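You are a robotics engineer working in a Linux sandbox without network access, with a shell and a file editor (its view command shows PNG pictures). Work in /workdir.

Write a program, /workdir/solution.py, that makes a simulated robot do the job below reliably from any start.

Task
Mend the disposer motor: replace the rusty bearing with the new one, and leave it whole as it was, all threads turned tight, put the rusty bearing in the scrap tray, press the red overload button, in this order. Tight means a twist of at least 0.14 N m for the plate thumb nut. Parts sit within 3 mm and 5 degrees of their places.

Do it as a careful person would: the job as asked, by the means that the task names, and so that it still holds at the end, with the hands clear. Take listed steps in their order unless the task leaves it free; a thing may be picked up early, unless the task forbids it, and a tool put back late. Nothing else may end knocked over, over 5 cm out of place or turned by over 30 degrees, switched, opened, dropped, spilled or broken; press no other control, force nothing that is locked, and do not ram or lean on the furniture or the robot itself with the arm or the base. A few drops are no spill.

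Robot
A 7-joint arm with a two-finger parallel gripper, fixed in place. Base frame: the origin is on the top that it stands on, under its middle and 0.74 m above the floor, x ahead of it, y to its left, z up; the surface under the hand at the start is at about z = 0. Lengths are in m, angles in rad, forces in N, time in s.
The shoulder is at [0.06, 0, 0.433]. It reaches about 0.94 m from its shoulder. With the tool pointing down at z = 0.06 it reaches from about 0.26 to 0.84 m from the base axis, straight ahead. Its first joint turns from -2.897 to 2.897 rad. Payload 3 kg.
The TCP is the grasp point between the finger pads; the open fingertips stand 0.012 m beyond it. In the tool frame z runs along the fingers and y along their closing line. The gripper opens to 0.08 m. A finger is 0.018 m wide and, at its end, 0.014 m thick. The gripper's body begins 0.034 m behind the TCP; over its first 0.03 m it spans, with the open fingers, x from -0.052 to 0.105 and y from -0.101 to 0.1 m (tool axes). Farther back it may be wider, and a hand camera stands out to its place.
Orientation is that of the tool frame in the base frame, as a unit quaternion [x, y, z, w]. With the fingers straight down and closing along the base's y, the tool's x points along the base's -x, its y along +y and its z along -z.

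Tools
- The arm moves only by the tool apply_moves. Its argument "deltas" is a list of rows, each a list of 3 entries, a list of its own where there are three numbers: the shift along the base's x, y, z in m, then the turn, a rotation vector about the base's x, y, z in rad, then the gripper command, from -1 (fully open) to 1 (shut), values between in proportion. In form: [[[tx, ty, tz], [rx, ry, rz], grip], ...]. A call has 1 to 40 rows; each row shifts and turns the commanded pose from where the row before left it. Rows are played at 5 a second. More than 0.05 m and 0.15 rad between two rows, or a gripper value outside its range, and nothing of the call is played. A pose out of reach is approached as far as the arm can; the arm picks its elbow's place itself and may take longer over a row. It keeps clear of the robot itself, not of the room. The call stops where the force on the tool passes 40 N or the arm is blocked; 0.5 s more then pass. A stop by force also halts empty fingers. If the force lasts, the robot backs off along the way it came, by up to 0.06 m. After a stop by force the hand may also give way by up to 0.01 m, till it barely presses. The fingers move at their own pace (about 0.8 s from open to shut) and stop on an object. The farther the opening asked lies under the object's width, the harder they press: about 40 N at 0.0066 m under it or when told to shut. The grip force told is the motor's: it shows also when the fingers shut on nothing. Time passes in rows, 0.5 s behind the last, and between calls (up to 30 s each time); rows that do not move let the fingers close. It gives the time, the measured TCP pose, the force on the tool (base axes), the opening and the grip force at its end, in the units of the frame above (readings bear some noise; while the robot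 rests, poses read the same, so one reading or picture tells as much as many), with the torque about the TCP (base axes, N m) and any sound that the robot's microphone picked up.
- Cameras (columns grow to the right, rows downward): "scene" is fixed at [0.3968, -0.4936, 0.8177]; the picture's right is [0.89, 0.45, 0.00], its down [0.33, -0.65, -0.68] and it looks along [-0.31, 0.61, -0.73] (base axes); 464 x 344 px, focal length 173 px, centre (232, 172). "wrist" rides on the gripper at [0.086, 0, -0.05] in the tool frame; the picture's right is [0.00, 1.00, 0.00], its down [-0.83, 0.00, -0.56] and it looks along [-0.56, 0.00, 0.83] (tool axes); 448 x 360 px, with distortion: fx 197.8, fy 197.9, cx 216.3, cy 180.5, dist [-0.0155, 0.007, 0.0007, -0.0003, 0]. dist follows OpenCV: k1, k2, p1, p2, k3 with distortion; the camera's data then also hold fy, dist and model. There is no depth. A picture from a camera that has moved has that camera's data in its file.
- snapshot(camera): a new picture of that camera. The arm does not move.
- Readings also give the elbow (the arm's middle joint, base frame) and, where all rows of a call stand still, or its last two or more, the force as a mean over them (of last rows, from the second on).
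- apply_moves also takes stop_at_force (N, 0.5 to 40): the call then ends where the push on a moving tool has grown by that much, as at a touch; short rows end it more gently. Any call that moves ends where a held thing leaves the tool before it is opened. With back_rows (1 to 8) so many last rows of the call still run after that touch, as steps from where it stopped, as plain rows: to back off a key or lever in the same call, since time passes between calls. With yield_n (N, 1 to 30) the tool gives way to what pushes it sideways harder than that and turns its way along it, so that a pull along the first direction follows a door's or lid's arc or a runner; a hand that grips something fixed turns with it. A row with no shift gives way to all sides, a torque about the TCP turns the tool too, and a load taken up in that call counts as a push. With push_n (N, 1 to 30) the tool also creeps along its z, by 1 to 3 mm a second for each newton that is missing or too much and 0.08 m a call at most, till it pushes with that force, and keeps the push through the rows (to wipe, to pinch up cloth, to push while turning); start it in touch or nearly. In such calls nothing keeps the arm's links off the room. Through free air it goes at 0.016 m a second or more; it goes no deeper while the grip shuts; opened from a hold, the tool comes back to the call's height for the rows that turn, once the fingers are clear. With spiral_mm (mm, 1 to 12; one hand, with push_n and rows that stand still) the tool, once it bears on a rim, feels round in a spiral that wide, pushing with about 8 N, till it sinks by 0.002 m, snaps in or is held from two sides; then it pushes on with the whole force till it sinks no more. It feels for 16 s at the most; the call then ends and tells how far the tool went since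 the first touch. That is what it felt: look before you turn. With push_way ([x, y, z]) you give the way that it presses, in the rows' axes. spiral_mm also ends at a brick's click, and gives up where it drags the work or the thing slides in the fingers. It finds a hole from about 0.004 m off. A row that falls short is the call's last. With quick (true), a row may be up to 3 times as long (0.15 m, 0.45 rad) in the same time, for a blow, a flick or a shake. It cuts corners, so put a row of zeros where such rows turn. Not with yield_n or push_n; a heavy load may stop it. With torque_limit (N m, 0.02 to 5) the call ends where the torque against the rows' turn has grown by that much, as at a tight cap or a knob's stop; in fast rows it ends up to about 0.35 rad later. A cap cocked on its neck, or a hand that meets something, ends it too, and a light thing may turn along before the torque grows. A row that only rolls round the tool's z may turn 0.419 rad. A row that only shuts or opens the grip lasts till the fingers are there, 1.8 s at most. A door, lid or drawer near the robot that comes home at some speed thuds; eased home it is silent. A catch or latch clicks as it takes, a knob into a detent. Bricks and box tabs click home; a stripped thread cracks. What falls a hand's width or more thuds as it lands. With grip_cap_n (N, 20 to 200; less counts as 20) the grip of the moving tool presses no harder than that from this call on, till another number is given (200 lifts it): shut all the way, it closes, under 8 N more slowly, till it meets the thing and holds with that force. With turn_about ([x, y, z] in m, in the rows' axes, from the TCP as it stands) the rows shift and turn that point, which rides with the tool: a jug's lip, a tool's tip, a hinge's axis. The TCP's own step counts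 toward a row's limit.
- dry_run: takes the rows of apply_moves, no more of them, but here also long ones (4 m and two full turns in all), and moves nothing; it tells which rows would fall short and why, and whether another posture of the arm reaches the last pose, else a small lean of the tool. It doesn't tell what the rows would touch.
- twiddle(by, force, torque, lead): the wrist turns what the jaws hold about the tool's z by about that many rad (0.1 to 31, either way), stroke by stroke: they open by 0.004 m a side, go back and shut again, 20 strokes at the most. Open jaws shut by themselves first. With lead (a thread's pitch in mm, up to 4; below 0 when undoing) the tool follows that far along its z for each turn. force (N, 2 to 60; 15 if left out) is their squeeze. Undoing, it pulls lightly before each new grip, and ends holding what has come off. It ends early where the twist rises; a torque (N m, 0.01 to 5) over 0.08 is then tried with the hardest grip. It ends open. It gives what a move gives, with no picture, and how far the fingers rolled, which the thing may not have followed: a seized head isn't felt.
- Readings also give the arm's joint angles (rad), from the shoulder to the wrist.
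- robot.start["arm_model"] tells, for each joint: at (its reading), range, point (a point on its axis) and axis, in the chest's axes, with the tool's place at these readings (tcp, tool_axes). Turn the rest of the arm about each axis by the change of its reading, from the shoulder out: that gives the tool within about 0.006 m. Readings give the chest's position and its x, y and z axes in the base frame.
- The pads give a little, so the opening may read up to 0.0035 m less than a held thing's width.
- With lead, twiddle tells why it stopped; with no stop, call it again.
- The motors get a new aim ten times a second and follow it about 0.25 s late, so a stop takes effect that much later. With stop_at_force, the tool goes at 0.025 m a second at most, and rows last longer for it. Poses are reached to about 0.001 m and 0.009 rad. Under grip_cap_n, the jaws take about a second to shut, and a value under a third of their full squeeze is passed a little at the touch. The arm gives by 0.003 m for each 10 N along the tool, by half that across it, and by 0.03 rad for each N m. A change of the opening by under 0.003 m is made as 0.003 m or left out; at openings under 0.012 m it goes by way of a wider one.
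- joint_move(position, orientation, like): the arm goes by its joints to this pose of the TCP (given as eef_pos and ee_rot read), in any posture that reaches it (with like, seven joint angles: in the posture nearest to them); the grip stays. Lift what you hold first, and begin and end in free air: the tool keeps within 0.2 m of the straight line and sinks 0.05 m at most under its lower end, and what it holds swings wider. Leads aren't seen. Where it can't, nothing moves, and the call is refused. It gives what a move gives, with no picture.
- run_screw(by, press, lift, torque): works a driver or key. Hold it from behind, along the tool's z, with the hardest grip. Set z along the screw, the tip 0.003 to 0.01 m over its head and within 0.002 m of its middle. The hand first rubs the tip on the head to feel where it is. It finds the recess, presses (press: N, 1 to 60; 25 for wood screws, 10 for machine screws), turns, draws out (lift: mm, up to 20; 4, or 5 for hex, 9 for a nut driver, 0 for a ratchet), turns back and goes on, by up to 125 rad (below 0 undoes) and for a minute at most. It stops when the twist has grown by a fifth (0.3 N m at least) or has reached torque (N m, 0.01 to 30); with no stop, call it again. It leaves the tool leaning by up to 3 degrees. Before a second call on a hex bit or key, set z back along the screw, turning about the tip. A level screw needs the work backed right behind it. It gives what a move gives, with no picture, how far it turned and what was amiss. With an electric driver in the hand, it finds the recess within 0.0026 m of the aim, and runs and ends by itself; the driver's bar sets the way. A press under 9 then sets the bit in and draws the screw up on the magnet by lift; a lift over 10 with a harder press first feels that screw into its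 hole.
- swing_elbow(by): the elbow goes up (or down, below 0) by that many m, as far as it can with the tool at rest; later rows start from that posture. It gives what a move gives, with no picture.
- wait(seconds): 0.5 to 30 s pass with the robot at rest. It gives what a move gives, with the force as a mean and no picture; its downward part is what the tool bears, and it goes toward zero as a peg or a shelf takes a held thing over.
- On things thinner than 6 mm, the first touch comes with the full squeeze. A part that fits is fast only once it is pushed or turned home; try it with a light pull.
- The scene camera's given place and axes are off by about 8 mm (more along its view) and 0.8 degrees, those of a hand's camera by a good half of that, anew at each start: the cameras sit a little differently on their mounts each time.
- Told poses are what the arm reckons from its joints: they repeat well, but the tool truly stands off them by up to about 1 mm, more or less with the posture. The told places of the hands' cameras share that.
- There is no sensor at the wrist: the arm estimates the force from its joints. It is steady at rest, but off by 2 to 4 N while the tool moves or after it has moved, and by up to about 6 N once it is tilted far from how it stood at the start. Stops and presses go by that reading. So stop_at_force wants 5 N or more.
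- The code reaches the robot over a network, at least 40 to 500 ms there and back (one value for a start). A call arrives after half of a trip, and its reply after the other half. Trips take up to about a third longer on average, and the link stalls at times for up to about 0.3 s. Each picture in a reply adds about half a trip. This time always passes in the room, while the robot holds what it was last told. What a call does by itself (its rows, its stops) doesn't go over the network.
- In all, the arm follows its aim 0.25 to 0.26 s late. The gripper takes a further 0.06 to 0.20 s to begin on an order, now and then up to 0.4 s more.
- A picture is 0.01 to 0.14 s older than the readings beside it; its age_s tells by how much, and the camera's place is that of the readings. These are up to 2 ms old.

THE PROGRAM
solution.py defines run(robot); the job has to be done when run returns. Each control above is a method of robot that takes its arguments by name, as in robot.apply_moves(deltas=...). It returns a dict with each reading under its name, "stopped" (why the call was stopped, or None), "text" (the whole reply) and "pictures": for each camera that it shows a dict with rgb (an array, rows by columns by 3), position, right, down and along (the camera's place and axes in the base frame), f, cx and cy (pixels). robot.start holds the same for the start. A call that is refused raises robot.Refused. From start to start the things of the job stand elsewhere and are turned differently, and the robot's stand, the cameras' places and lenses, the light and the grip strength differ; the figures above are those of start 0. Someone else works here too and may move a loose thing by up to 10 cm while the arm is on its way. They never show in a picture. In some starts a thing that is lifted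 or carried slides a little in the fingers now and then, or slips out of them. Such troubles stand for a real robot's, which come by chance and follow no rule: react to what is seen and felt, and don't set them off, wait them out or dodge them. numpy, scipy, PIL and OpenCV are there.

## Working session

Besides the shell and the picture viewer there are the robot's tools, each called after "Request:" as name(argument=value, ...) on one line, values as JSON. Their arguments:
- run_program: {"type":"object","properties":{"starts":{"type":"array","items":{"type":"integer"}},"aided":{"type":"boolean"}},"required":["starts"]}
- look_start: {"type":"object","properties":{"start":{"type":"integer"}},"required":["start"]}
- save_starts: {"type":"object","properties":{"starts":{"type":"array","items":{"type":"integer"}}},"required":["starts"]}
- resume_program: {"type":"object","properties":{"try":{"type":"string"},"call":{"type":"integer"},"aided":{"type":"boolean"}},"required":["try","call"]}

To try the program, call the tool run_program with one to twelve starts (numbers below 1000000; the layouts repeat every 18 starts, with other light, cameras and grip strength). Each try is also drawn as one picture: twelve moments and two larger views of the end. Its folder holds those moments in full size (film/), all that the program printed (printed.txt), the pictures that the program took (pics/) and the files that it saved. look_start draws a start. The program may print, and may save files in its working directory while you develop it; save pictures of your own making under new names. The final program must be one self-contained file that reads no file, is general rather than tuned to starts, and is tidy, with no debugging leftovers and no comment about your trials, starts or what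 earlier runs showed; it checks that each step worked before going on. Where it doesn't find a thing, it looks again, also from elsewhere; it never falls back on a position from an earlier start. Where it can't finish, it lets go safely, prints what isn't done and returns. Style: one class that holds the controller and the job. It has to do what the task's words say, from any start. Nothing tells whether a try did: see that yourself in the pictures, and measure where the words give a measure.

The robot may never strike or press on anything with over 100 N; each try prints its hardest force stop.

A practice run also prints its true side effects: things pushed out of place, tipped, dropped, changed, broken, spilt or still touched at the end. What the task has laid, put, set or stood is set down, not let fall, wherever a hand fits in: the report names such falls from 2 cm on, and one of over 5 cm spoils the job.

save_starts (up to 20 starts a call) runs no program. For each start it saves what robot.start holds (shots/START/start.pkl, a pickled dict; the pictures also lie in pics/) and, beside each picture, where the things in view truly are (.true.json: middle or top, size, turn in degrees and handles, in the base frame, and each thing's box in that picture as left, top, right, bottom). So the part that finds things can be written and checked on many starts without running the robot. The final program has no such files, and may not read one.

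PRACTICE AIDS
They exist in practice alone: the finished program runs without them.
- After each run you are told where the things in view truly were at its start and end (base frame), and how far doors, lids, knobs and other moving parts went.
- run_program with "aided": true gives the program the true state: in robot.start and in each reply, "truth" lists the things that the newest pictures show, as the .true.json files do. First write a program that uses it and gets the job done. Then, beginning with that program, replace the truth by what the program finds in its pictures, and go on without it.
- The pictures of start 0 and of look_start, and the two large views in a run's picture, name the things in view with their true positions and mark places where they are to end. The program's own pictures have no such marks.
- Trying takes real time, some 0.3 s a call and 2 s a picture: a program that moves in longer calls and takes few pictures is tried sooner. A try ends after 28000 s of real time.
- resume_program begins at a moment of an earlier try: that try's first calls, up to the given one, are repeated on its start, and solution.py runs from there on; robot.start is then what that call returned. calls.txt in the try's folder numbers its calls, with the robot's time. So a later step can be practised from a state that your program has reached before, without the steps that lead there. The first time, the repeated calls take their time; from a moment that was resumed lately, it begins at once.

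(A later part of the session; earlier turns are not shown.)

```bash
cd /workdir && cat src/20_vision.py src/30_find.py
```

```text
    # ------------------------------------------------------------------ pictures

    @staticmethod
    def develop(picture, gap=0.08):
        """A picture with its colour cast removed, as Lab and as hue and saturation."""
        rgb = picture["rgb"].astype(np.float32) / 255
        soft = cv2.GaussianBlur(rgb, (0, 0), 1.5)[::3, ::3].reshape(-1, 3)
        top = soft.max(1)
        grey = soft[(top > 0.15) & (top < 0.95) & (top - soft.min(1) < 0.3 * top)]
        if len(grey) > 200:
            rgb = rgb / np.median(grey / grey.mean(1, keepdims=True), axis=0).astype(np.float32)
        rgb = np.clip(rgb, 0, 1)
        hsv = cv2.cvtColor(cv2.GaussianBlur(rgb, (0, 0), 0.7), cv2.COLOR_RGB2HSV)
        return {
            "lab": cv2.GaussianBlur(cv2.cvtColor(rgb, cv2.COLOR_RGB2Lab), (0, 0), 0.6),
            "hsv": hsv,
            "axes": Rotation.from_matrix(
                np.column_stack([picture[k] for k in ("right", "down", "along")])).as_matrix(),
            "origin": np.array(picture["position"], float),
            "focal": (picture["f"], picture.get("fy", picture["f"])),
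            "centre": (picture["cx"], picture["cy"]),
            "dist": picture.get("dist", np.zeros(5)),
            "gap": gap,
        }

    def camera(self, view, mount=None):
        """The camera's true place and axes: the told ones with the mount's error taken out."""
        if view["gap"] is None:
            return view["origin"], view["axes"]
        mount = self.mount if mount is None else mount
        return (view["origin"] + view["axes"] @ mount[:3],
                view["axes"] @ Rotation.from_rotvec(mount[3:]).as_matrix())

    def project(self, view, points, mount=None):
        origin, axes = self.camera(view, mount)
        local = (np.asarray(points) - origin) @ axes
        depth = np.maximum(local[..., 2], 1e-4)
        x, y = np.clip(local[..., 0] / depth, -3, 3), np.clip(local[..., 1] / depth, -3, 3)
        k1, k2, p1, p2, k3 = view["dist"]
        rr = x * x + y * y
        scale = 1 + rr * (k1 + rr * (k2 + rr * k3))
        u = x * scale + 2 * p1 * x * y + p2 * (rr + 2 * x * x)
        v = y * scale + 2 * p2 * x * y + p1 * (rr + 2 * y * y)
        return np.stack([u, v], -1) * view["focal"] + view["centre"]

    @staticmethod
    def in_sight(view, pixels):
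        """Which pixels lie inside the picture and clear of the fingers."""
        rows, cols = view["lab"].shape[:2]
        u, v = pixels[..., 0], pixels[..., 1]
        seen = (u > 3) & (u < cols - 4) & (v > 3) & (v < rows - 4)
        if view["gap"] is not None:
            x = np.abs(u - view["centre"][0]) / view["focal"][0]
            y = (v - view["centre"][1]) / view["focal"][1]
            inner = 5 * view["gap"]
            fingers = (y > 0.28) & (x > inner - 0.07) & (x < inner + 0.24 + 1.3 * (y - 0.28))
            seen &= ~fingers & (y < 0.78)
        return seen

    @staticmethod
    def sample(image, pixels):
        """The image's values at these pixels, interpolated."""
        flat = pixels.reshape(-1, 2).astype(np.float32)
        count = len(flat)
        flat = np.resize(flat, (count // 1024 + 1, 1024, 2))
        values = cv2.remap(image, flat, None, cv2.INTER_LINEAR, borderMode=cv2.BORDER_REPLICATE)
        return values.reshape(-1, *image.shape[2:])[:count].reshape(pixels.shape[:-1] + image.shape[2:])

    @staticmethod
    def tint(view, colour):
        """How well each pixel has the named colour, from 0 to 1."""
        hue, spread, least, most = COLOURS[colour]
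        h, s, v = cv2.split(view["hsv"])
        off = np.abs((h - hue + 180) % 360 - 180)
        return (np.clip((spread - off) / 5 + 1, 0, 1) * np.clip(np.minimum(s - least, most - s) / 0.12 + 1, 0, 1)
                * np.clip(v / 0.05 - 1, 0, 1)).astype(np.float32)

    # ------------------------------------------------------------------ outlines

    @staticmethod
    def outline(shape):
        """Points along a shape's edges and the edges' directions, in the shape's frame."""
        points, tangents = [], []
        for x, y, z, radius in shape["circles"]:
            angle = np.linspace(0, 2 * np.pi, int(np.clip(radius * 3500, 28, 130)), endpoint=False)
            cos, sin = np.cos(angle), np.sin(angle)
            points.append(np.column_stack([x + radius * cos, y + radius * sin, z + 0 * cos]))
            tangents.append(np.column_stack([-sin, cos, 0 * cos]))
        for x0, x1, y0, y1, z in shape.get("boxes", ()):
            corners = np.array([[x0, y0, z], [x1, y0, z], [x1, y1, z], [x0, y1, z]])
            for start, side in zip(corners, np.roll(corners, -1, 0) - corners):
                length = np.linalg.norm(side)
                share = np.linspace(0.07, 0.93, int(np.clip(length * 400, 8, 30)))
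                points.append(start + share[:, None] * side)
                tangents.append(np.tile(side / length, (len(share), 1)))
        return np.vstack(points), np.vstack(tangents)

    @staticmethod
    def turn(pose):
        """The rotation of a pose [x, y, z, yaw, tilt about x, tilt about y]."""
        return (Rotation.from_rotvec([pose[4], pose[5], 0]) * Rotation.from_euler("z", pose[3])).as_matrix()

    def placed(self, pose, points):
        return np.asarray(points) @ self.turn(pose).T + pose[:3]

    def edges(self, view, shape, pose, mount=None, held=False):
        """The outline points that the view can show, with their pixels and the normals there."""
        points, tangents = self.outline(shape)
        eye = (self.camera(view, mount)[0] - pose[:3]) @ self.turn(pose)
        seen = np.ones(len(points), bool)
        slope = (eye - points)[:, :2] / np.maximum(eye[2] - points[:, 2:], 1e-4)
        for x, y, low, high, radius in shape["solids"]:
            first = np.maximum(low - points[:, 2], 0.0003)
            last = high - points[:, 2]
            offset = points[:, :2] - (x, y)
            rise = np.clip(-(offset * slope).sum(1) / ((slope ** 2).sum(1) + 1e-9), first, last)
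            seen &= (last < first) | (np.linalg.norm(offset + slope * rise[:, None], axis=1) > radius)
        pixels = self.project(view, self.placed(pose, points), mount)
        along = self.project(view, self.placed(pose, points + 1e-4 * tangents), mount) - pixels
        normals = along[:, ::-1] * (1, -1) / (np.linalg.norm(along, axis=1, keepdims=True) + 1e-12)
        if held:
            seen &= (np.abs(normals[:, 1]) > 0.45) | (np.hypot(*points[:, :2].T) < 0.4 * view["gap"])
        else:
            seen &= self.in_sight(view, pixels)
        return points[seen], pixels[seen], normals[seen]

    def contrast(self, view, pixels, normals, reach):
        """The colour step across each pixel along its normal, per pixel of distance."""
        step = self.sample(view["lab"], pixels + reach * normals) - self.sample(view["lab"], pixels - reach * normals)
        return np.linalg.norm(step, axis=-1) / (2 * reach)

    def snap(self, view, shape, pose, spread, step, held=False):
        """The pose, shifted within the spread, at which the outline lies best on the picture's edges."""
        points, _, normals = self.edges(view, shape, pose, held=held)
        if len(points) < 12:
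            return pose
        thin = slice(None, None, len(points) // 220 + 1)
        points, normals = self.placed(pose, points[thin]), normals[thin]
        ticks = [np.arange(-int(s / step), int(s / step) + 1) * step for s in spread]
        shifts = np.stack(np.meshgrid(*ticks), -1).reshape(-1, 3)
        if held:
            shifts = shifts @ view["tool"].T
        pixels = self.project(view, points + shifts[:, None])
        score = np.tanh(self.contrast(view, pixels, normals, 1.0) / 4).mean(1)
        return pose + np.r_[shifts[np.argmax(score)], 0, 0, 0]

    def measure(self, view, shape, pose, reach, mount=None, held=False):
        """For each outline point, the nearest clear edge of the picture along its normal."""
        points, pixels, normals = self.edges(view, shape, pose, mount, held)
        if not len(points):
            return points, pixels, normals, np.zeros(0)
        offsets = np.arange(-reach - 0.5, reach + 0.6, 0.5)
        across = pixels[:, None] + offsets[:, None] * normals[:, None]
        steps = self.contrast(view, across, normals[:, None], 0.6)
        peak = (steps[:, 1:-1] >= steps[:, :-2]) & (steps[:, 1:-1] > steps[:, 2:])
        merit = peak * np.tanh(steps[:, 1:-1] / 8) * np.exp(-0.5 * (offsets[1:-1] / (0.6 * reach)) ** 2)
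        index = np.arange(len(points))
        best = merit.argmax(1)
        before, top, after = (steps[index, best + k] for k in range(3))
        exact = offsets[best + 1] + 0.25 * np.clip((after - before) / (2 * top - before - after + 1e-6), -1, 1)
        weight = peak[index, best] * np.clip((top - 0.8) / 2.5, 0, 1)
        return points, pixels + exact[:, None] * normals, normals, weight

    def fit(self, views, shape, pose, slack, reaches=(3, 2, 1.5, 1.5), mount_slack=np.zeros(6), held=False):
        """Fits a shape's pose, and the camera's mount if that has slack, to the edges in the views.

        Returns the pose, the mount and the share of the outline that lies on an edge.
        """
        start = np.r_[pose, self.mount]
        slack = np.r_[slack, mount_slack]
        basis = np.eye(12)
        if held:
            tool = views[0]["tool"]
            basis[:3, :3], basis[4:6, 4:6] = tool, tool[:2, :2]
        basis = (basis * slack)[:, slack > 0]
        unknown = np.zeros(basis.shape[1])
        share = 0.0
        for reach in reaches:
            state = start + basis @ unknown
            found = [self.measure(view, shape, state[:6], reach, state[6:], held) for view in views]
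            weight = np.concatenate([f[3] for f in found])
            if len(weight) < 12:
                return pose, self.mount, 0.0

            def misses(values):
                trial = start + basis @ values
                return np.concatenate([
                    ((self.project(view, self.placed(trial[:6], f[0]), trial[6:]) - f[1]) * f[2]).sum(1)
                    for view, f in zip(views, found)])

            miss = misses(unknown)
            slopes = np.column_stack([(misses(unknown + 0.01 * e) - miss) / 0.01 for e in np.eye(len(unknown))])
            for _ in range(6):
                firm = weight / (1 + (miss / (0.22 * reach)) ** 2) / EDGE_NOISE ** 2
                change = -np.linalg.solve(slopes.T @ (firm[:, None] * slopes) + np.eye(len(unknown)),
                                          slopes.T @ (firm * miss) + unknown)
                unknown, miss = unknown + change, miss + slopes @ change
            share = float(np.mean(weight * (np.abs(miss) < 0.7)))
        state = start + basis @ unknown
        return state[:6], state[6:], share
    # ------------------------------------------------------------------ finding things

    def plan_view(self, view, centre, half, z, cell):
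        """The pixels of a level square grid round the centre, and the grid's points."""
        ticks = np.arange(-int(half / cell), int(half / cell) + 1) * cell
        x, y = np.meshgrid(centre[0] + ticks, centre[1] + ticks)
        points = np.stack([x, y, np.full_like(x, z)], -1)
        return self.project(view, points).astype(np.float32), points

    def round_places(self, view, shape, centre, radius, floor, count):
        """The places where the shape's top circles fit the picture's edges best."""
        circles = [c for c in shape["circles"] if c[:2] == (0, 0)]
        z = circles[0][2]
        radii = [c[3] for c in circles if abs(c[2] - z) < 0.0015]
        origin = self.camera(view)[0]
        cell = max(radius / 170, 0.8 * (origin[2] - floor - z) / view["focal"][0], max(radii) / 40)
        pixels, points = self.plan_view(view, centre, radius + max(radii), floor + z, cell)
        lab = cv2.GaussianBlur(self.sample(view["lab"], pixels), (0, 0), 0.8)
        gy, gx = np.gradient(lab, axis=(0, 1))
        norm = self.in_sight(view, pixels) / ((gx * gx + gy * gy).sum(-1) + 1.5 ** 2)
        ticks = np.arange(-int(max(radii) / cell) - 3, int(max(radii) / cell) + 4)
        x, y = np.meshgrid(ticks, ticks)
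        ring = sum(np.exp(-0.5 * (np.hypot(x, y) - r / cell) ** 2) for r in radii)
        angle = 2 * np.arctan2(y, x)
        score = sum(cv2.filter2D((field * norm).astype(np.float32), -1, ring * wave / ring.sum(),
                                 borderType=cv2.BORDER_CONSTANT)
                    for field, wave in (((gx * gx - gy * gy).sum(-1), np.cos(angle)),
                                        (2 * (gx * gy).sum(-1), np.sin(angle))))
        if not shape.get("keyed"):
            spot = shape["spots"][0]
            band = np.exp(-0.5 * (np.hypot(x, y) - spot[3] / cell) ** 2)
            tint = self.sample(self.tint(view, spot[4]), pixels)
            score *= 0.5 + cv2.filter2D(tint, -1, band / band.sum())
        score[np.linalg.norm(points[..., :2] - centre[:2], axis=-1) > radius] = 0
        peaks = np.argwhere((score == cv2.dilate(score, np.ones((9, 9)))) & (score > 0.04))
        peaks = sorted(peaks, key=lambda p: -score[tuple(p)])[:count]
        return [points[tuple(p)][:2] for p in peaks]

    def colour_match(self, view, shape, poses):
        """How well the shape's coloured spots are matched at each pose."""
        x, y, z, radius, colour = shape["spots"][0]
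        angle = np.linspace(0, 2 * np.pi, 24, endpoint=False)
        ring = np.column_stack([x + radius * np.cos(angle), y + radius * np.sin(angle), z + 0 * angle])
        pixels = self.project(view, [self.placed(pose, ring) for pose in poses])
        return self.sample(self.tint(view, colour), pixels).mean(1)

    def evenness(self, view, shape, pose):
        """How much of the colour on a round part's top depends on nothing but the distance from its axis."""
        *_, z, radius = shape["circles"][0]
        angle = np.linspace(0, 2 * np.pi, 24, endpoint=False)
        radii = np.linspace(0.1, 1.0, 12)[:, None] * radius
        points = np.stack([radii * np.cos(angle), radii * np.sin(angle), z + 0 * radii * angle], -1)
        lab = self.sample(view["lab"], self.project(view, self.placed(pose, points)))
        return float(lab.mean(1).var(0).sum() / (lab.reshape(-1, 3).var(0).sum() + 1.0))

    def behind_motor(self, view, points):
        """Which of the points on the bench the motor hides from the camera."""
        origin = self.camera(view)[0]
        hidden = False
        for z in np.linspace(0, MOTOR_HEIGHT, 10):
            ray = points[..., :2] + (origin[:2] - points[..., :2]) * z / origin[2]
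            hidden = hidden | (np.linalg.norm(ray - self.motor[:2], axis=-1) < MOTOR_RADIUS + 0.01)
        return hidden & (points[..., 2] < 0.1) & (origin[2] > MOTOR_HEIGHT)

    def best_turn(self, view, shape, pose):
        """The pose turned so that the shape's off-centre marks lie on the picture's."""
        points, tangents = self.outline(dict(shape, circles=[c for c in shape["circles"] if c[:2] != (0, 0)]))
        poses = [np.r_[pose[:3], yaw, 0, 0] for yaw in np.arange(-np.pi, np.pi, 0.035)]
        pixels = self.project(view, [self.placed(p, points) for p in poses])
        along = self.project(view, [self.placed(p, points + 1e-4 * tangents) for p in poses]) - pixels
        normals = along[..., ::-1] * (1, -1) / (np.linalg.norm(along, axis=-1, keepdims=True) + 1e-12)
        edge = (np.tanh(self.contrast(view, pixels, normals, 1.5) / 3) * self.in_sight(view, pixels)).mean(1)
        return poses[int(np.argmax(edge + 0.3 * self.colour_match(view, shape, poses)))]

    def sightings(self, view, shape, centre, radius, floor=0.0, count=4):
        """Poses of the shape near the centre in a view, each with its quality, the best first."""
        keyed = shape.get("keyed", False)
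        rough = 0.003 if self.calibrated and view["gap"] is not None else 0.012
        found = []
        for place in self.round_places(view, shape, centre, radius, floor, count):
            pose = np.r_[place, floor, 0, 0, 0]
            if keyed:
                pose = self.best_turn(view, shape, pose)
                pose = self.snap(view, shape, pose, (rough, rough, rough), rough / 3)
            pose, _, share = self.fit([view], shape, pose, [0.004, 0.004, rough, 0.05 * keyed, 0, 0])
            match = self.colour_match(view, shape, [pose])[0]
            shown = self.in_sight(view, self.project(view, self.placed(pose, self.outline(shape)[0]))).mean()
            if share > 0.35 and match > 0.25 and shown > 0.55 and (keyed or not self.behind_motor(view, pose[:3])):
                evenness = 1.0 if keyed else self.evenness(view, shape, pose)
                found.append((share * min(1.0, match + 0.6) * min(1.0, evenness + 0.35), pose))
        return sorted(found, key=lambda item: -item[0])

    def agreed_sighting(self, views, name, centre, radius):
        """The summed quality and the pose of the sighting on the bench that the views agree on best."""
        seen = [(quality, pose) for view in views
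                for quality, pose in self.sightings(view, PARTS[name], centre, radius, count=10)
                if all(np.linalg.norm((pose[:3] - place)[:2]) > 0.012 for _, place in self.known_parts())]
        votes = [(sum(quality for quality, other in seen if np.linalg.norm((other - pose)[:2]) < 0.007), pose)
                 for _, pose in sorted(seen, key=lambda sighting: -sighting[0])]
        return max(votes, key=lambda vote: vote[0], default=(0, np.zeros(6)))

    def motor_shape(self):
        """The motor with the parts that are on it now."""
        shape = {key: list(value) if isinstance(value, list) else value for key, value in HOUSING.items()}
        shape["boxes"] = list(HOUSING["boxes"])
        if "plate" not in self.fitted:
            shape["circles"] += OPEN_TOP
            return shape
        for seat in ("plate", "near stud", "far stud"):
            if seat in self.fitted:
                part, (x, _, z) = PARTS[self.fitted[seat]], SEATS[seat]
                shape["circles"] += [(c[0] + x, c[1], c[2] + z, c[3]) for c in part["circles"]]
                shape["boxes"] += [(*b[:4], b[4] + z) for b in part.get("boxes", ())]
                shape["solids"] += [(s[0] + x, s[1], s[2] + z, s[3] + z, s[4]) for s in part["solids"]]
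        return shape

    def seat(self, name):
        return self.placed(self.motor, SEATS[name])

    def find_motor(self):
        """Finds the motor in the first pictures, else by looking all round, and goes over it."""
        pictures = self.robot.start["pictures"]

        def views():
            yield self.develop(pictures["wrist"], self.state["finger_gap"])
            yield self.develop(pictures["scene"], None)
            for height, lean in ((0.4, 0.0), (0.36, 0.3)):
                self.go(self.at_height(height))
                for turn in (0.0, 1.5, 3.0, -1.5):
                    if self.glide(np.r_[self.aim[:3], self.polar(self.aim)[1] + turn, lean]):
                        yield self.look()

        shape = self.motor_shape()
        for view in views():
            for _, pose in self.sightings(view, shape, SHOULDER, 0.72, count=6)[:2]:
                if self.polar(pose)[0] < 0.3:
                    continue
                self.motor = pose
                self.go(self.at_height(min(self.aim[2], 0.4)))
                above = self.look_down(pose[:2] - 0.04 * self.heading(self.polar(pose)[1]))
                seen = self.sightings(above, shape, pose, 0.15)
                if seen and seen[0][0] > 0.5:
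                    self.motor = seen[0][1] * (1, 1, 0, 1, 0, 0)
                    self.mount[2] += seen[0][1][2]
                    return above
        raise RuntimeError("the motor was not found")

    def calibrate(self):
        """Finds how the hand camera truly sits, from views of the motor with the hand turned and shifted."""
        shape = self.motor_shape()
        marks, rough_mount = self.outline(shape)[0][::10], self.mount
        for _ in range(3):
            angle = self.polar(self.motor)[1]
            views, pixels = [], []
            for turn, side, z in ((-1.4, 0.045, 0.25), (-0.3, -0.045, 0.23), (0.8, 0.0, 0.215),
                                  (1.9, 0.045, 0.23), (3.0, -0.045, 0.25)):
                place = self.motor[:2] + side * self.heading(angle + np.pi / 2)
                self.travel([*place, z, angle + turn, 0])
                view = self.look()
                seen = self.sightings(view, shape, self.motor, 0.13, count=2)
                if seen:
                    pose = self.fit([view], shape, seen[0][1], [0.005, 0.005, 0.005, 0.03, 0.02, 0.02])[0]
                    views.append(view)
                    pixels.append(self.project(view, self.placed(pose, marks)))
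                    self.motor = pose * (1, 1, 0, 1, 0, 0)
            if len(views) < 4:
                continue

            def misses(values):
                points = self.placed(np.r_[values[:2], 0, values[2], 0, 0], marks)
                return np.concatenate([(self.project(view, points, values[3:]) - seen).ravel()
                                       for view, seen in zip(views, pixels)] + [values[3:] / 0.005])

            guess = least_squares(misses, np.r_[self.motor[[0, 1, 3]], np.zeros(6)], loss="cauchy", x_scale=0.01).x
            self.mount = guess[3:]
            pose, self.mount, share = self.fit(
                views, shape, np.r_[guess[:2], 0, guess[2], 0, 0], [0.005, 0.005, 0, 0.03, 0.002, 0.002],
                mount_slack=np.repeat([0.005, 0.01], 3))
            if share > 0.55:
                self.motor, self.calibrated = pose * (1, 1, 0, 1, 0, 0), True
                return
            self.mount = rough_mount
        raise RuntimeError("the hand camera could not be calibrated on the motor")

    def check_motor(self, view, keep=False):
        """Measures the motor's place again; tells whether it still stands where it stood."""
        shape = self.motor_shape()
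        pose, _, share = self.fit([view], shape, self.motor, [0.002, 0.002, 0.0005, 0.01, 0, 0], (4, 2.5, 1.5, 1.5))
        if share > 0.45:
            if not keep or np.linalg.norm((pose - self.motor)[:2]) > 0.0025:
                self.motor = pose * (1, 1, 0, 1, 0, 0)
            return True
        for height in (None, 0.33, 0.4):
            if height:
                view = self.look_down(self.motor, height)
            seen = self.sightings(view, shape, self.motor, 0.2)
            if seen and seen[0][0] > 0.4:
                self.motor = seen[0][1] * (1, 1, 0, 1, 0, 0)
                return False
        raise RuntimeError("the motor is not where it stood and was not found again")

    def find_tray(self, view, centre, radius):
        """The middle and the rim of the red scrap tray in a view, or None."""
        cell = 0.002
        pixels, points = self.plan_view(view, centre, radius + 0.09, SCRAP_RIM - 0.004, cell)
        red = (self.sample(self.tint(view, "red"), pixels) > 0.5) & self.in_sight(view, pixels)
        red = cv2.morphologyEx(red.astype(np.uint8), cv2.MORPH_OPEN, np.ones((3, 3)))
        for contour in cv2.findContours(red, cv2.RETR_EXTERNAL, cv2.CHAIN_APPROX_SIMPLE)[0]:
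            box = cv2.minAreaRect(contour)
            if cv2.contourArea(contour) * cell ** 2 > 0.007 and 0.09 < min(box[1]) * cell <= max(box[1]) * cell < 0.16:
                corners = points[0, 0, :2] + cv2.boxPoints(box) * cell
                return {"middle": corners.mean(0),
                        "rim": np.linspace(corners, np.roll(corners, 1, 0), 20).reshape(-1, 2)}
        return None

    def map_bench(self, views):
        """Maps how far each place on the bench is from its edge and from the things on it."""
        cell = 0.004
        plain, covered, slopes = 0, 0, []
        for view in views:
            pixels, points = self.plan_view(view, self.motor, 0.56, 0.0, cell)
            origin = self.camera(view)[0]
            seen = self.in_sight(view, pixels) & (np.linalg.norm(points - origin, axis=-1) < 0.75)
            seen &= ~self.behind_motor(view, points)
            lab = self.sample(view["lab"], pixels)
            odd = (np.hypot(lab[..., 1], lab[..., 2]) > 9) | (lab[..., 0] < 0.45 * np.median(lab[seen][:, 0]))
            gy, gx = np.gradient(cv2.GaussianBlur(lab[..., 0], (0, 0), 1.0))
            even = cv2.erode((seen & ~odd).astype(np.uint8), np.ones((9, 9))) > 0
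            slopes.append(np.column_stack([points[even][:, :2], gx[even], gy[even]]))
            plain = plain | (seen & ~odd)
            covered = covered | (seen & odd)
        points = points[..., :2]
        covered = cv2.morphologyEx(covered.astype(np.uint8), cv2.MORPH_OPEN, np.ones((2, 2)))
        on_bench = [self.motor[:2]] + [item["pose"][:2] for item in self.lying]
        on_bench += [self.tray["middle"]] if self.tray else []
        inside = np.full(covered.shape, np.inf)
        for normal, offset in self.bench_edges(np.vstack(slopes), np.array(on_bench + [np.zeros(2)])):
            inside = np.minimum(inside, offset - points @ normal)
        unknown = cv2.morphologyEx(covered, cv2.MORPH_OPEN, np.ones((4, 4))) * (inside > 0)
        for place, size in zip(on_bench, (0.16, 0.11, 0.11)):
            unknown[np.linalg.norm(points - place, axis=-1) < size] = 0
        covered = cv2.morphologyEx(covered, cv2.MORPH_CLOSE, cv2.getStructuringElement(cv2.MORPH_ELLIPSE, (17, 17)))
        room, elbow_room = (cv2.distanceTransform(free.astype(np.uint8), cv2.DIST_L2, 5) * cell
                            for free in ((plain > 0) & (covered == 0), unknown == 0))
        kept = np.s_[::2, ::2]
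        self.bench = {"points": points[kept].reshape(-1, 2), "room": room[kept].ravel(),
                      "elbow room": elbow_room[kept].ravel(), "inside": inside[kept].ravel()}

    @staticmethod
    def bench_edges(slopes, on_bench):
        """Long, sharp, straight lines that leave the given places well on one side."""
        best = []
        for angle in np.radians(np.arange(0, 360, 0.5)):
            normal = np.array([np.cos(angle), np.sin(angle)])
            least = (on_bench @ normal).max() + 0.1
            bins = np.round((slopes[:, :2] @ normal - least) / 0.004).astype(int) + 6
            kept = (bins >= 0) & (bins < 130)
            total = np.bincount(bins[kept], np.tanh(slopes[kept, 2:] @ normal / 0.8), 130)
            score = np.abs(total[4:-4] - (total[:-8] + total[8:]) / 2)
            best.append((score.max(), normal, least + (score.argmax() - 2) * 0.004))
        edges = []
        for score, normal, offset in sorted(best, key=lambda line: -line[0]):
            if score > 100 and all(normal @ other < 0.7 for other, _ in edges):
                edges.append((normal, offset))
        return edges

    def free_spots(self, name):
        """Places on the bench for a part, the best first: near the motor, in easy reach, clear of everything."""
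        points = self.bench["points"]
        half = MOTOR_RADIUS if name == "plate" else 0.025
        reach = np.linalg.norm(points - SHOULDER, axis=1)
        away = np.linalg.norm(points - self.motor[:2], axis=1)
        sideways = np.abs((points - self.motor[:2]) @ self.heading(self.polar(self.motor)[1] + np.pi / 2))
        room = np.minimum(self.bench["room"], self.bench["inside"] - 0.005) - half
        cost = (np.abs(away - 0.215) + 0.3 * np.abs(reach - 0.5) + 3 * np.maximum(0.34 - reach, 0)
                - 0.7 * np.minimum(self.bench["inside"] - half, 0.07)
                - np.minimum(self.bench["elbow room"], 0.2) - 2 * np.minimum(sideways, 0.14))
        taken = [(item["pose"][:2], item["name"]) for item in self.lying]
        if name != "plate":
            if self.fitted.get("plate") and "new bearing" not in self.fitted.values():
                taken += [(spot, "plate") for spot in self.free_spots("plate")[:1]]
            cost += sum(0.4 * np.linalg.norm(points - place, axis=1) for place, other in taken if other == "plate")
        for place, other in taken:
            size = MOTOR_RADIUS if other == "plate" else 0.025
            room = np.minimum(room, np.linalg.norm(points - place, axis=1) - size - half)
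        usable = (room > 0.006) & (reach > 0.3) & (reach < 0.72) & (away > 0.19) & (self.bench["elbow room"] > 0.11)
        spots = []
        for spot in points[usable][np.argsort((cost - 3 * np.minimum(room, 0.02))[usable])]:
            if len(spots) < 6 and all(np.linalg.norm(spot - other) > 0.04 for other in spots):
                yaws = self.wrist_yaws(spot, np.arange(0, 6.28, 0.4))
                if any(self.clearance(np.r_[spot, PARTS[name]["grasp"], yaw, 0]) > 0.02 for yaw in yaws):
                    spots.append(spot)
        return spots

    def survey(self):
        """Finds the motor, the scrap tray, the new bearing and room to lay parts down."""
        views = [self.find_motor()]
        outward = self.heading(self.polar(self.motor)[1])
        views.append(self.look_down(self.motor[:2] + 0.14 * outward))
        views.append(self.look_down(self.motor[:2] - 0.24 * outward))
        self.calibrate()
        for view in views:
            self.tray = self.find_tray(view, self.motor, 0.5) or self.tray
        self.lying = []
        spare = self.note_lying("new bearing", np.r_[self.motor[:2] - 0.24 * outward, 0, 0, 0, 0], lost=True)
        quality, pose = self.agreed_sighting(views, "new bearing", self.motor, 0.42)
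        if quality > 0.5:
            spare["pose"] = pose
        else:
            self.search(spare)
        spare["pose"][2], spare["lost"] = TRAY_FLOOR, False
        self.map_bench(views)
        if not self.free_spots("plate"):
            raise RuntimeError("there is no room on the bench for the plate")
```

```bash
cd /workdir && cat src/35_lost.py src/40_hold.py
```

```text
    # ------------------------------------------------------------------ parts that lie askew

    @staticmethod
    def unit(vectors):
        return vectors / (np.linalg.norm(vectors, axis=-1, keepdims=True) + 1e-9)

    def evidence(self, view, colour, blur):
        """Per pixel: the direction of the edge there as a doubled angle, its strength, and the colour's match."""
        gy, gx = np.gradient(view["lab"], axis=(0, 1))
        energy = (gx * gx + gy * gy).sum(-1) + 2.0 ** 2
        layers = [(gx * gx - gy * gy).sum(-1) / energy, 2 * (gx * gy).sum(-1) / energy, self.tint(view, colour)]
        sight = self.in_sight(view, np.moveaxis(np.indices(energy.shape)[::-1], 0, -1))
        return cv2.GaussianBlur(np.dstack(layers).astype(np.float32) * sight[..., None], (0, 0), blur)

    def ring_scores(self, view, evidence, shape, centres, axes, count):
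        """How well a ring with each of these centres and axes explains the view's edges and colours."""
        half = shape["height"] / 2
        rings = np.array([c[2:] for c in shape["circles"] if c[:2] == (0, 0)]) - (half, 0)
        angle = (np.arange(count) + 0.5) * 2 * np.pi / count
        around = np.column_stack([np.cos(angle), np.sin(angle), 0 * angle])
        points, tangents = [], []
        for z, radius in rings:
            covered = any(abs(r - radius) < 0.001 and above > z + 0.004 for above, r in rings)
            shown = around[: count // 2 if covered else count]
            points += [radius * shown + (0, 0, z)]
            tangents += [np.cross((0, 0, radius), shown) * 2 * np.pi / count]
            if covered:
                points += [np.array([(side * radius, 0, z + k * half / 2) for side in (-1, 1) for k in (1, 3)])]
                tangents += [np.tile((0, 0, half), (4, 1))]
        points, tangents = np.vstack(points), np.vstack(tangents)
        sight = self.unit(self.camera(view)[0] - centres)
        up = axes * np.sign((axes * sight).sum(1, keepdims=True))
        across = self.unit(np.cross(sight, up))
        frames = np.stack([across, np.cross(up, across), up], 1)
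        pixels = self.project(view, centres[:, None] + points @ frames)
        along = self.project(view, centres[:, None] + (points + tangents) @ frames) - pixels
        found = self.sample(evidence, pixels)
        u, v = along[..., 0], along[..., 1]
        length = np.hypot(u, v) + 1e-6
        match = ((v * v - u * u) * found[..., 0] - 2 * u * v * found[..., 1]) / length ** 2
        edge = 1.15 * match.mean(1) if shape.get("keyed") else (match * length).sum(1) / length.sum(1)
        *_, z, radius, colour = shape["spots"][-1]
        spot = radius * around + (0, 0, z - half)
        wall = rings[0, 1] * around[1: count // 2 - 1]
        face, wall = (self.sample(evidence, self.project(view, centres[:, None] + p @ frames))[..., 2].mean(1)
                      for p in (spot, wall))
        facing = (up * sight).sum(1)
        wall = {"blue": 0.5, "steel": face}.get(colour, wall)
        return edge * (0.3 + 0.7 * (facing * face + (1 - facing) * wall))

    def relief(self, points, margin):
        """The height of the known things under the points; a margin widens what stands up."""
        local = (points[..., :2] - self.motor[:2]) @ self.turn(self.motor)[:2, :2]
        heights = BOARD_TOP * (np.abs(local) < np.add(HOUSING["boxes"][0][1:4:2], margin)).all(-1)
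        rings = [(*self.placed(self.motor, (x, y, 0))[:2], *rest) for x, y, *rest in RELIEF]
        rings += [(*place[:2], -1, c[3], place[2] + c[2]) for name, place in self.known_parts()
                  for c in PARTS[name]["circles"] if c[:2] == (0, 0)]
        for x, y, inner, outer, top in rings:
            radius = np.hypot(points[..., 0] - x, points[..., 1] - y)
            heights = np.maximum(heights, top * ((radius > inner - margin) & (radius < outer + margin)))
        return heights

    def known_parts(self):
        return ([(name, self.seat(seat)) for seat, name in self.fitted.items()]
                + [(item["name"], item["pose"][:3]) for item in self.lying if not item["lost"]])

    def resting(self, shape, places, axes, margin):
        """How high the centre of a part with this axis lies when it is lowered onto each place."""
        radius, half = shape["circles"][0][3], shape["height"] / 2
        around = self.heading(np.arange(12) * np.pi / 6).T
        top = shape["circles"][0][2] - half
        points = np.vstack([np.column_stack([r * around, np.full(12, z)])
                            for r, z in ((radius, -half), (0.65 * radius, -half), (radius, top))])
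        up = axes * np.where(axes[:, 2:] < 0, -1, 1)
        across = self.unit(np.cross(up, (1e-4, 0, 1)))
        offsets = points @ np.stack([across, np.cross(up, across), up], 1)
        under = self.relief(places[:, None, :2] + offsets[..., :2], margin)
        if shape.get("keyed"):
            under[under > 0.1] = np.maximum(under[under > 0.1], SEATS["plate"][2])
        return (under - offsets[..., 2]).max(1)

    def propped(self):
        """Centres and axes of the plate as it stands on its edge and leans on the motor."""
        azimuth, tilt, floor = (grid.ravel() for grid in np.meshgrid(
            np.arange(0, 2 * np.pi, 0.035), np.arange(0.6, 1.56, 0.04), (0, BOARD_TOP)))
        out = np.minimum((SEATS["plate"][2] - floor) / np.tan(tilt), 2 * MOTOR_RADIUS * np.cos(tilt))
        out += MOTOR_RADIUS * (1 - np.cos(tilt))
        axes = np.column_stack([(np.sin(tilt) * self.heading(azimuth)).T, np.cos(tilt)])
        middles = np.column_stack([self.motor[:2] + (out * self.heading(azimuth)).T,
                                   floor + MOTOR_RADIUS * np.sin(tilt)])
        return middles + PARTS["plate"]["height"] / 2 * axes, axes

    def guesses(self, views, layers, shape, place, radius):
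        """Centres and axes with which a part may have come to rest round the place."""
        ticks = np.arange(-radius, radius, 0.004)
        places = np.stack(np.meshgrid(ticks, ticks), -1).reshape(-1, 2)
        places = place + places[np.linalg.norm(places, axis=1) < radius]
        upright = np.tile((0.0, 0.0, 1.0), (len(places), 1))
        centres = np.column_stack([places, self.resting(shape, places, upright, -0.0025)])
        promise = 0
        for view, layer in zip(views, layers):
            if shape.get("keyed"):
                promise += self.ring_scores(view, cv2.GaussianBlur(layer, (0, 0), 2), shape, centres, upright, 24)
            else:
                promise += self.sample(cv2.GaussianBlur(layer[..., 2], (0, 0), 6), self.project(view, centres))
        tilts = (0, 0.13, 0.3, 0.7) if shape.get("keyed") else (0, 0.5, 1.0, 1.5)
        axes = [np.r_[np.sin(tilt) * self.heading(2 * np.pi * k / count), np.cos(tilt)]
                for tilt, count in zip(tilts, (1, 7, 12, 13)) for k in range(count)]
        places = places[np.argsort(-promise)[:700]]
        places, axes = np.repeat(places, len(axes), 0), np.tile(axes, (len(places), 1))
        low, high = (self.resting(shape, places, axes, margin) for margin in (-0.0025, 0.0015))
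        levels = [(low + k * 0.007, low > -1) for k in range(3)] + [(high, high > low + 0.018)]
        poses = [(np.column_stack([places, z])[kept], axes[kept]) for z, kept in levels]
        return [np.vstack(values) for values in zip(*poses, *[self.propped()] * shape.get("keyed", 0))]

    def locate(self, views, item, place, radius):
        """The score, centre and axis of the pose round the place that fits the part best in all views."""
        shape = PARTS[item["name"]]
        doubts = [(spot + (0, 0, 0.006), 0.0) for name, spot in self.known_parts()
                  if "plate" not in (name, item["name"])]
        doubts += [(spot, 0.8) for spot, _ in item["misses"]]

        def scores(layers, centres, axes, count):
            blocks = [slice(k, k + 4000) for k in range(0, len(centres), 4000)]
            seen = np.array([self.in_sight(view, self.project(view, centres)) & ~self.behind_motor(view, centres)
                             for view in views])
            score = [np.concatenate([self.ring_scores(view, layer, shape, centres[b], axes[b], count) for b in blocks])
                     for view, layer in zip(views, layers)]
            score = (seen * score).sum(0) / np.maximum(seen.sum(0), 2.1)
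            for spot, trust in doubts:
                score[np.linalg.norm(centres - spot, axis=1) < 0.012] *= trust
            return score

        def likely(centres, axes):
            low, high = (self.resting(shape, centres, axes, margin) for margin in (-0.0025, 0.0015))
            return 1 - 60 * np.maximum(low - centres[:, 2] - 0.002, 0) - 25 * np.maximum(centres[:, 2] - high - 0.002, 0)

        coarse, fine = ([self.evidence(view, shape["spots"][-1][4], blur) for view in views] for blur in (1.3, 0.6))
        centres, axes = self.guesses(views, coarse, shape, place, radius)
        count = 24 if shape.get("keyed") else 12
        best = np.argsort(-scores(coarse, centres, axes, count))[:150]
        centres, axes = centres[best], axes[best]
        chance, tilting = np.random.default_rng(0), 0.0024 / shape["circles"][0][3]
        for spread, kept in ((1.0, 100), (0.7, 60), (0.5, 40), (0.35, 20), (0.25, 10), (0.15, 1)):
            noise = spread * chance.normal(size=(2, len(centres), 40, 3)) * (np.arange(40) > 0)[:, None]
            tried = centres[:, None] + 0.0015 * noise[0], self.unit(axes[:, None] + tilting * noise[1])
            flat = [values.reshape(-1, 3) for values in tried]
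            score = (scores(coarse if spread > 0.6 else fine, *flat, 2 * count) * likely(*flat)).reshape(-1, 40)
            best = np.argsort(-score.max(1))[:kept]
            centres, axes = (values[best, score[best].argmax(1)] for values in tried)
        return score.max(), centres[0], axes[0] * np.sign(axes[0, 2])

    # ------------------------------------------------------------------ taking up and setting down

    def note_lying(self, name, pose, lost=False):
        """Remembers a part that lies loose, and with it the places and yaws at which the hand has missed it."""
        self.lying.append({"name": name, "pose": pose, "lost": lost, "misses": []})
        return self.lying[-1]

    @staticmethod
    def missed_yaws(item):
        return [yaw for spot, yaw in item["misses"] if np.linalg.norm((spot - item["pose"][:3])[:2]) < 0.012]

    def try_for(self, item, taking, *arguments):
        """Tries to take a lying part; after a miss the part counts as lost."""
        try:
            taking(item, *arguments)
        except RuntimeError:
            item["misses"].append((item["pose"][:3] + (0, 0, PARTS[item["name"]]["height"] / 2), self.aim[3]))
            item["lost"] = True
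            raise

    def note_hold(self, name, pose):
        """Remembers how the part at this pose sits in the hand."""
        tool = self.tool.as_matrix()
        self.held, self.hold = name, (tool.T @ (pose[:3] - self.tcp), tool.T @ self.turn(pose))
        self.askew = None

    def held_pose(self):
        tool = self.tool.as_matrix()
        axes = tool @ self.hold[1]
        tilt = np.cross((0, 0, 1), axes[:, 2])
        tilt *= np.arccos(np.clip(axes[2, 2], -1, 1)) / (np.linalg.norm(tilt) + 1e-9)
        level = Rotation.from_rotvec(-tilt).as_matrix() @ axes
        return np.r_[self.tcp + tool @ self.hold[0], np.arctan2(level[1, 0], level[0, 0]), tilt[:2]]

    def check_hold(self, view):
        """Measures how the part sits in the fingers now; tells whether it could be made out."""
        shape, pose = PARTS[self.held], self.held_pose()
        yaw = 0.03 * shape.get("keyed", False)
        fitted, _, share = self.fit([view], shape, pose, [0.001, 0.001, 0.0002, yaw, 0.005, 0.005], held=True)
        if share < 0.5:
            pose = self.snap(view, shape, pose, (0.008, 0, 0.008), 0.001, held=True)
            slid, _, better = self.fit([view], shape, pose, [0.002, 0.001, 0.002, 3 * yaw, 0.03, 0.2], held=True)
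            if better > share + 0.08:
                fitted, share = slid, better
        if share > 0.35:
            self.note_hold(self.held, fitted)
        return share > 0.35

    def carrying(self, place, yaw):
        """The stance that holds the part level at the place."""
        offset, axes = self.hold
        lean = np.arctan2(axes[0, 2], -axes[2, 2])
        lean *= abs(lean) > 0.04
        return np.r_[place - self.attitude(yaw, lean).apply(offset), yaw, lean]

    def grasping(self, name, pose, yaw, lean=0.0):
        """The stance that takes a part by its sides with the fingertips just over its underside."""
        turn = self.attitude(yaw, lean)
        lowest = turn.apply([-np.sign(lean) * FINGER_HALF_WIDTH, 0, FINGERTIP])
        on_axis = turn.apply([-np.clip(lean / 0.75, -1, 1) * FINGER_HALF_WIDTH, 0, FINGERTIP])
        return np.r_[pose[:2] - on_axis[:2], pose[2] + PARTS[name]["grasp"] - FINGERTIP - lowest[2], yaw, lean]

    def roomiest(self, name, stances, item=None):
        """A few unlike ones of the stances, with room for the hand and for the fingers round the part."""
        ring = np.array([self.heading(angle) for angle in np.linspace(0, 2 * np.pi, 80)])
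        board = self.outline(HOUSING)[0]
        things = [self.placed(self.motor, board)[:, :2]] + ([self.tray["rim"]] if self.tray else [])
        things += [other["pose"][:2] + PARTS[other["name"]]["circles"][0][3] * ring
                   for other in self.lying if other is not item]
        things = np.vstack(things)
        fingers = (FINGER_HALF_WIDTH, (PARTS[name]["width"] + SPARE_GAP) / 2 + FINGER_THICKNESS)
        rated = []
        for stance in stances:
            offsets = (things - stance[:2]) @ np.column_stack([self.heading(stance[3] + k) for k in (0, np.pi / 2)])
            finger_room = np.linalg.norm(np.maximum(np.abs(offsets) - fingers, 0), axis=1).min()
            room = self.clearance(stance)
            if room > MARGIN and finger_room > 0:
                turning = abs(stance[3] - self.polar(stance)[1] - np.mean(WRIST_TURN))
                rated.append((min(room, 0.03) + 2 * min(finger_room, 0.008) - 0.002 * turning, stance))
        chosen = []
        for _, stance in sorted(rated, key=lambda pair: -pair[0]):
            if all(abs(stance[3] - other[3]) > 0.35 for other in chosen):
                chosen.append(stance)
        return chosen[:4]

    def grasps(self, item):
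        """Stances to take a lying part, the upright ones first."""
        name, pose = item["name"], item["pose"]
        yaws = self.wrist_yaws(pose)
        if name == "plate":
            turns = [t for t in np.arange(4) * np.pi / 2 if self.wrist_yaws(self.motor, [self.motor[3] + t])]
            yaws = self.wrist_yaws(pose, pose[3] + np.array(turns))
        for lean in LEANS:
            stances = [self.grasping(name, pose, yaw, lean) for yaw in yaws]
            yield from self.roomiest(name, [s for s in stances if not self.stand_hides(s, pose[:3])], item)

    def stand_hides(self, stance, point):
        """Whether the robot's stand is in the camera's line to the point, from a little over the stance."""
        eye = stance[:3] + self.attitude(*stance[3:]).apply(CAMERA) + (0, 0, 0.025)
        line = np.linspace(point, eye, 30)
        return ((line > STAND[0] - 0.005) & (line < STAND[1] + (0.005, 0.005, 0))).all(1).any()

    def pick(self, name):
        self.try_for(next(item for item in self.lying if item["name"] == name), self.take_up)

    def take_up(self, item):
        """Takes up a part that lies flat."""
        name, floor = item["name"], item["pose"][2]
        self.jaws(PARTS[name]["width"] + SPARE_GAP)
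        for _ in range(3):
            stance = self.go_down(self.grasps(item), 0.1 if name == "plate" else 0.065)
            view = self.look()
            seen = self.sightings(view, PARTS[name], item["pose"], 0.025, floor)
            if not seen:
                break
            moved = seen[0][1] - item["pose"]
            item["pose"] = np.r_[seen[0][1][:2], floor, seen[0][1][3:]]
            turned = ((moved[3] + np.pi) % (2 * np.pi) - np.pi) * (name == "plate")
            if np.linalg.norm(moved[:2]) < 0.008 and abs(turned) < 0.15:
                self.close_on(item, view, stance[3] + turned, stance[4])
            self.rise()
            if self.held:
                return
        raise RuntimeError(f"the {name} is not seen where it lay")

    def close_on(self, item, view, yaw, lean):
        """Goes down round a part that the view shows, checks its place again and grips it."""
        name, shape = item["name"], PARTS[item["name"]]
        keyed = shape.get("keyed", False)
        pose = self.fit([view], shape, item["pose"], [0.003, 0.003, 0.001, 0.03 * keyed, 0, 0])[0]
        stance = self.grasping(name, pose, yaw, lean)
        self.go(stance + (0, 0, 0.025, 0, 0))
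        views = [view, self.look()]
        pose, _, share = self.fit(views, shape, pose, [0.002, 0.002, 0.002, 0.03 * keyed, 0, 0])
        if share < 0.5:
            raise RuntimeError(f"the {name} does not lie flat")
        item["pose"] = pose
        stance = self.grasping(name, pose, yaw, lean)
        self.go(stance + (0, 0, 0.02, 0, 0))
        if self.touch(stance[2], 8) and self.tcp[2] > stance[2] + 0.003:
            raise RuntimeError(f"the fingers did not get down round the {name}")
        self.settle()
        self.jaws(0)
        if not self.gripping(name):
            raise RuntimeError(f"the {name} was not gripped")
        self.lying = [other for other in self.lying if other is not item]
        self.note_hold(name, pose)
        self.check_hold(self.look())

    def set_down(self, places):
        """Sets the held part down at the first of the places that the arm can get to."""
        name = self.held
        stance = self.go_down((stance for place in places for stance in self.roomiest(
            name, [self.carrying(place, yaw) for yaw in self.wrist_yaws(place)])), 0.04)
        place = stance[:3] + self.attitude(*stance[3:]).apply(self.hold[0])
        self.check_hold(self.look())
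        stance = self.carrying(place, stance[3])
        self.go(stance + (0, 0, 0.02, 0, 0))
        if not self.touch(stance[2] - 0.008) or self.held_pose()[2] > place[2] + 0.006:
            self.bench["room"] = np.minimum(self.bench["room"],
                                            np.linalg.norm(self.bench["points"] - place[:2], axis=1))
            raise RuntimeError(f"the place for the {name} was not free")
        pose = self.held_pose()
        self.jaws(PARTS[name]["width"] + SPARE_GAP)
        self.note_lying(name, np.r_[pose[:2], place[2], pose[3], 0, 0])
        self.rise()

    def lay_aside(self):
        self.set_down(np.r_[spot, 0.0] for spot in self.free_spots(self.held))
```

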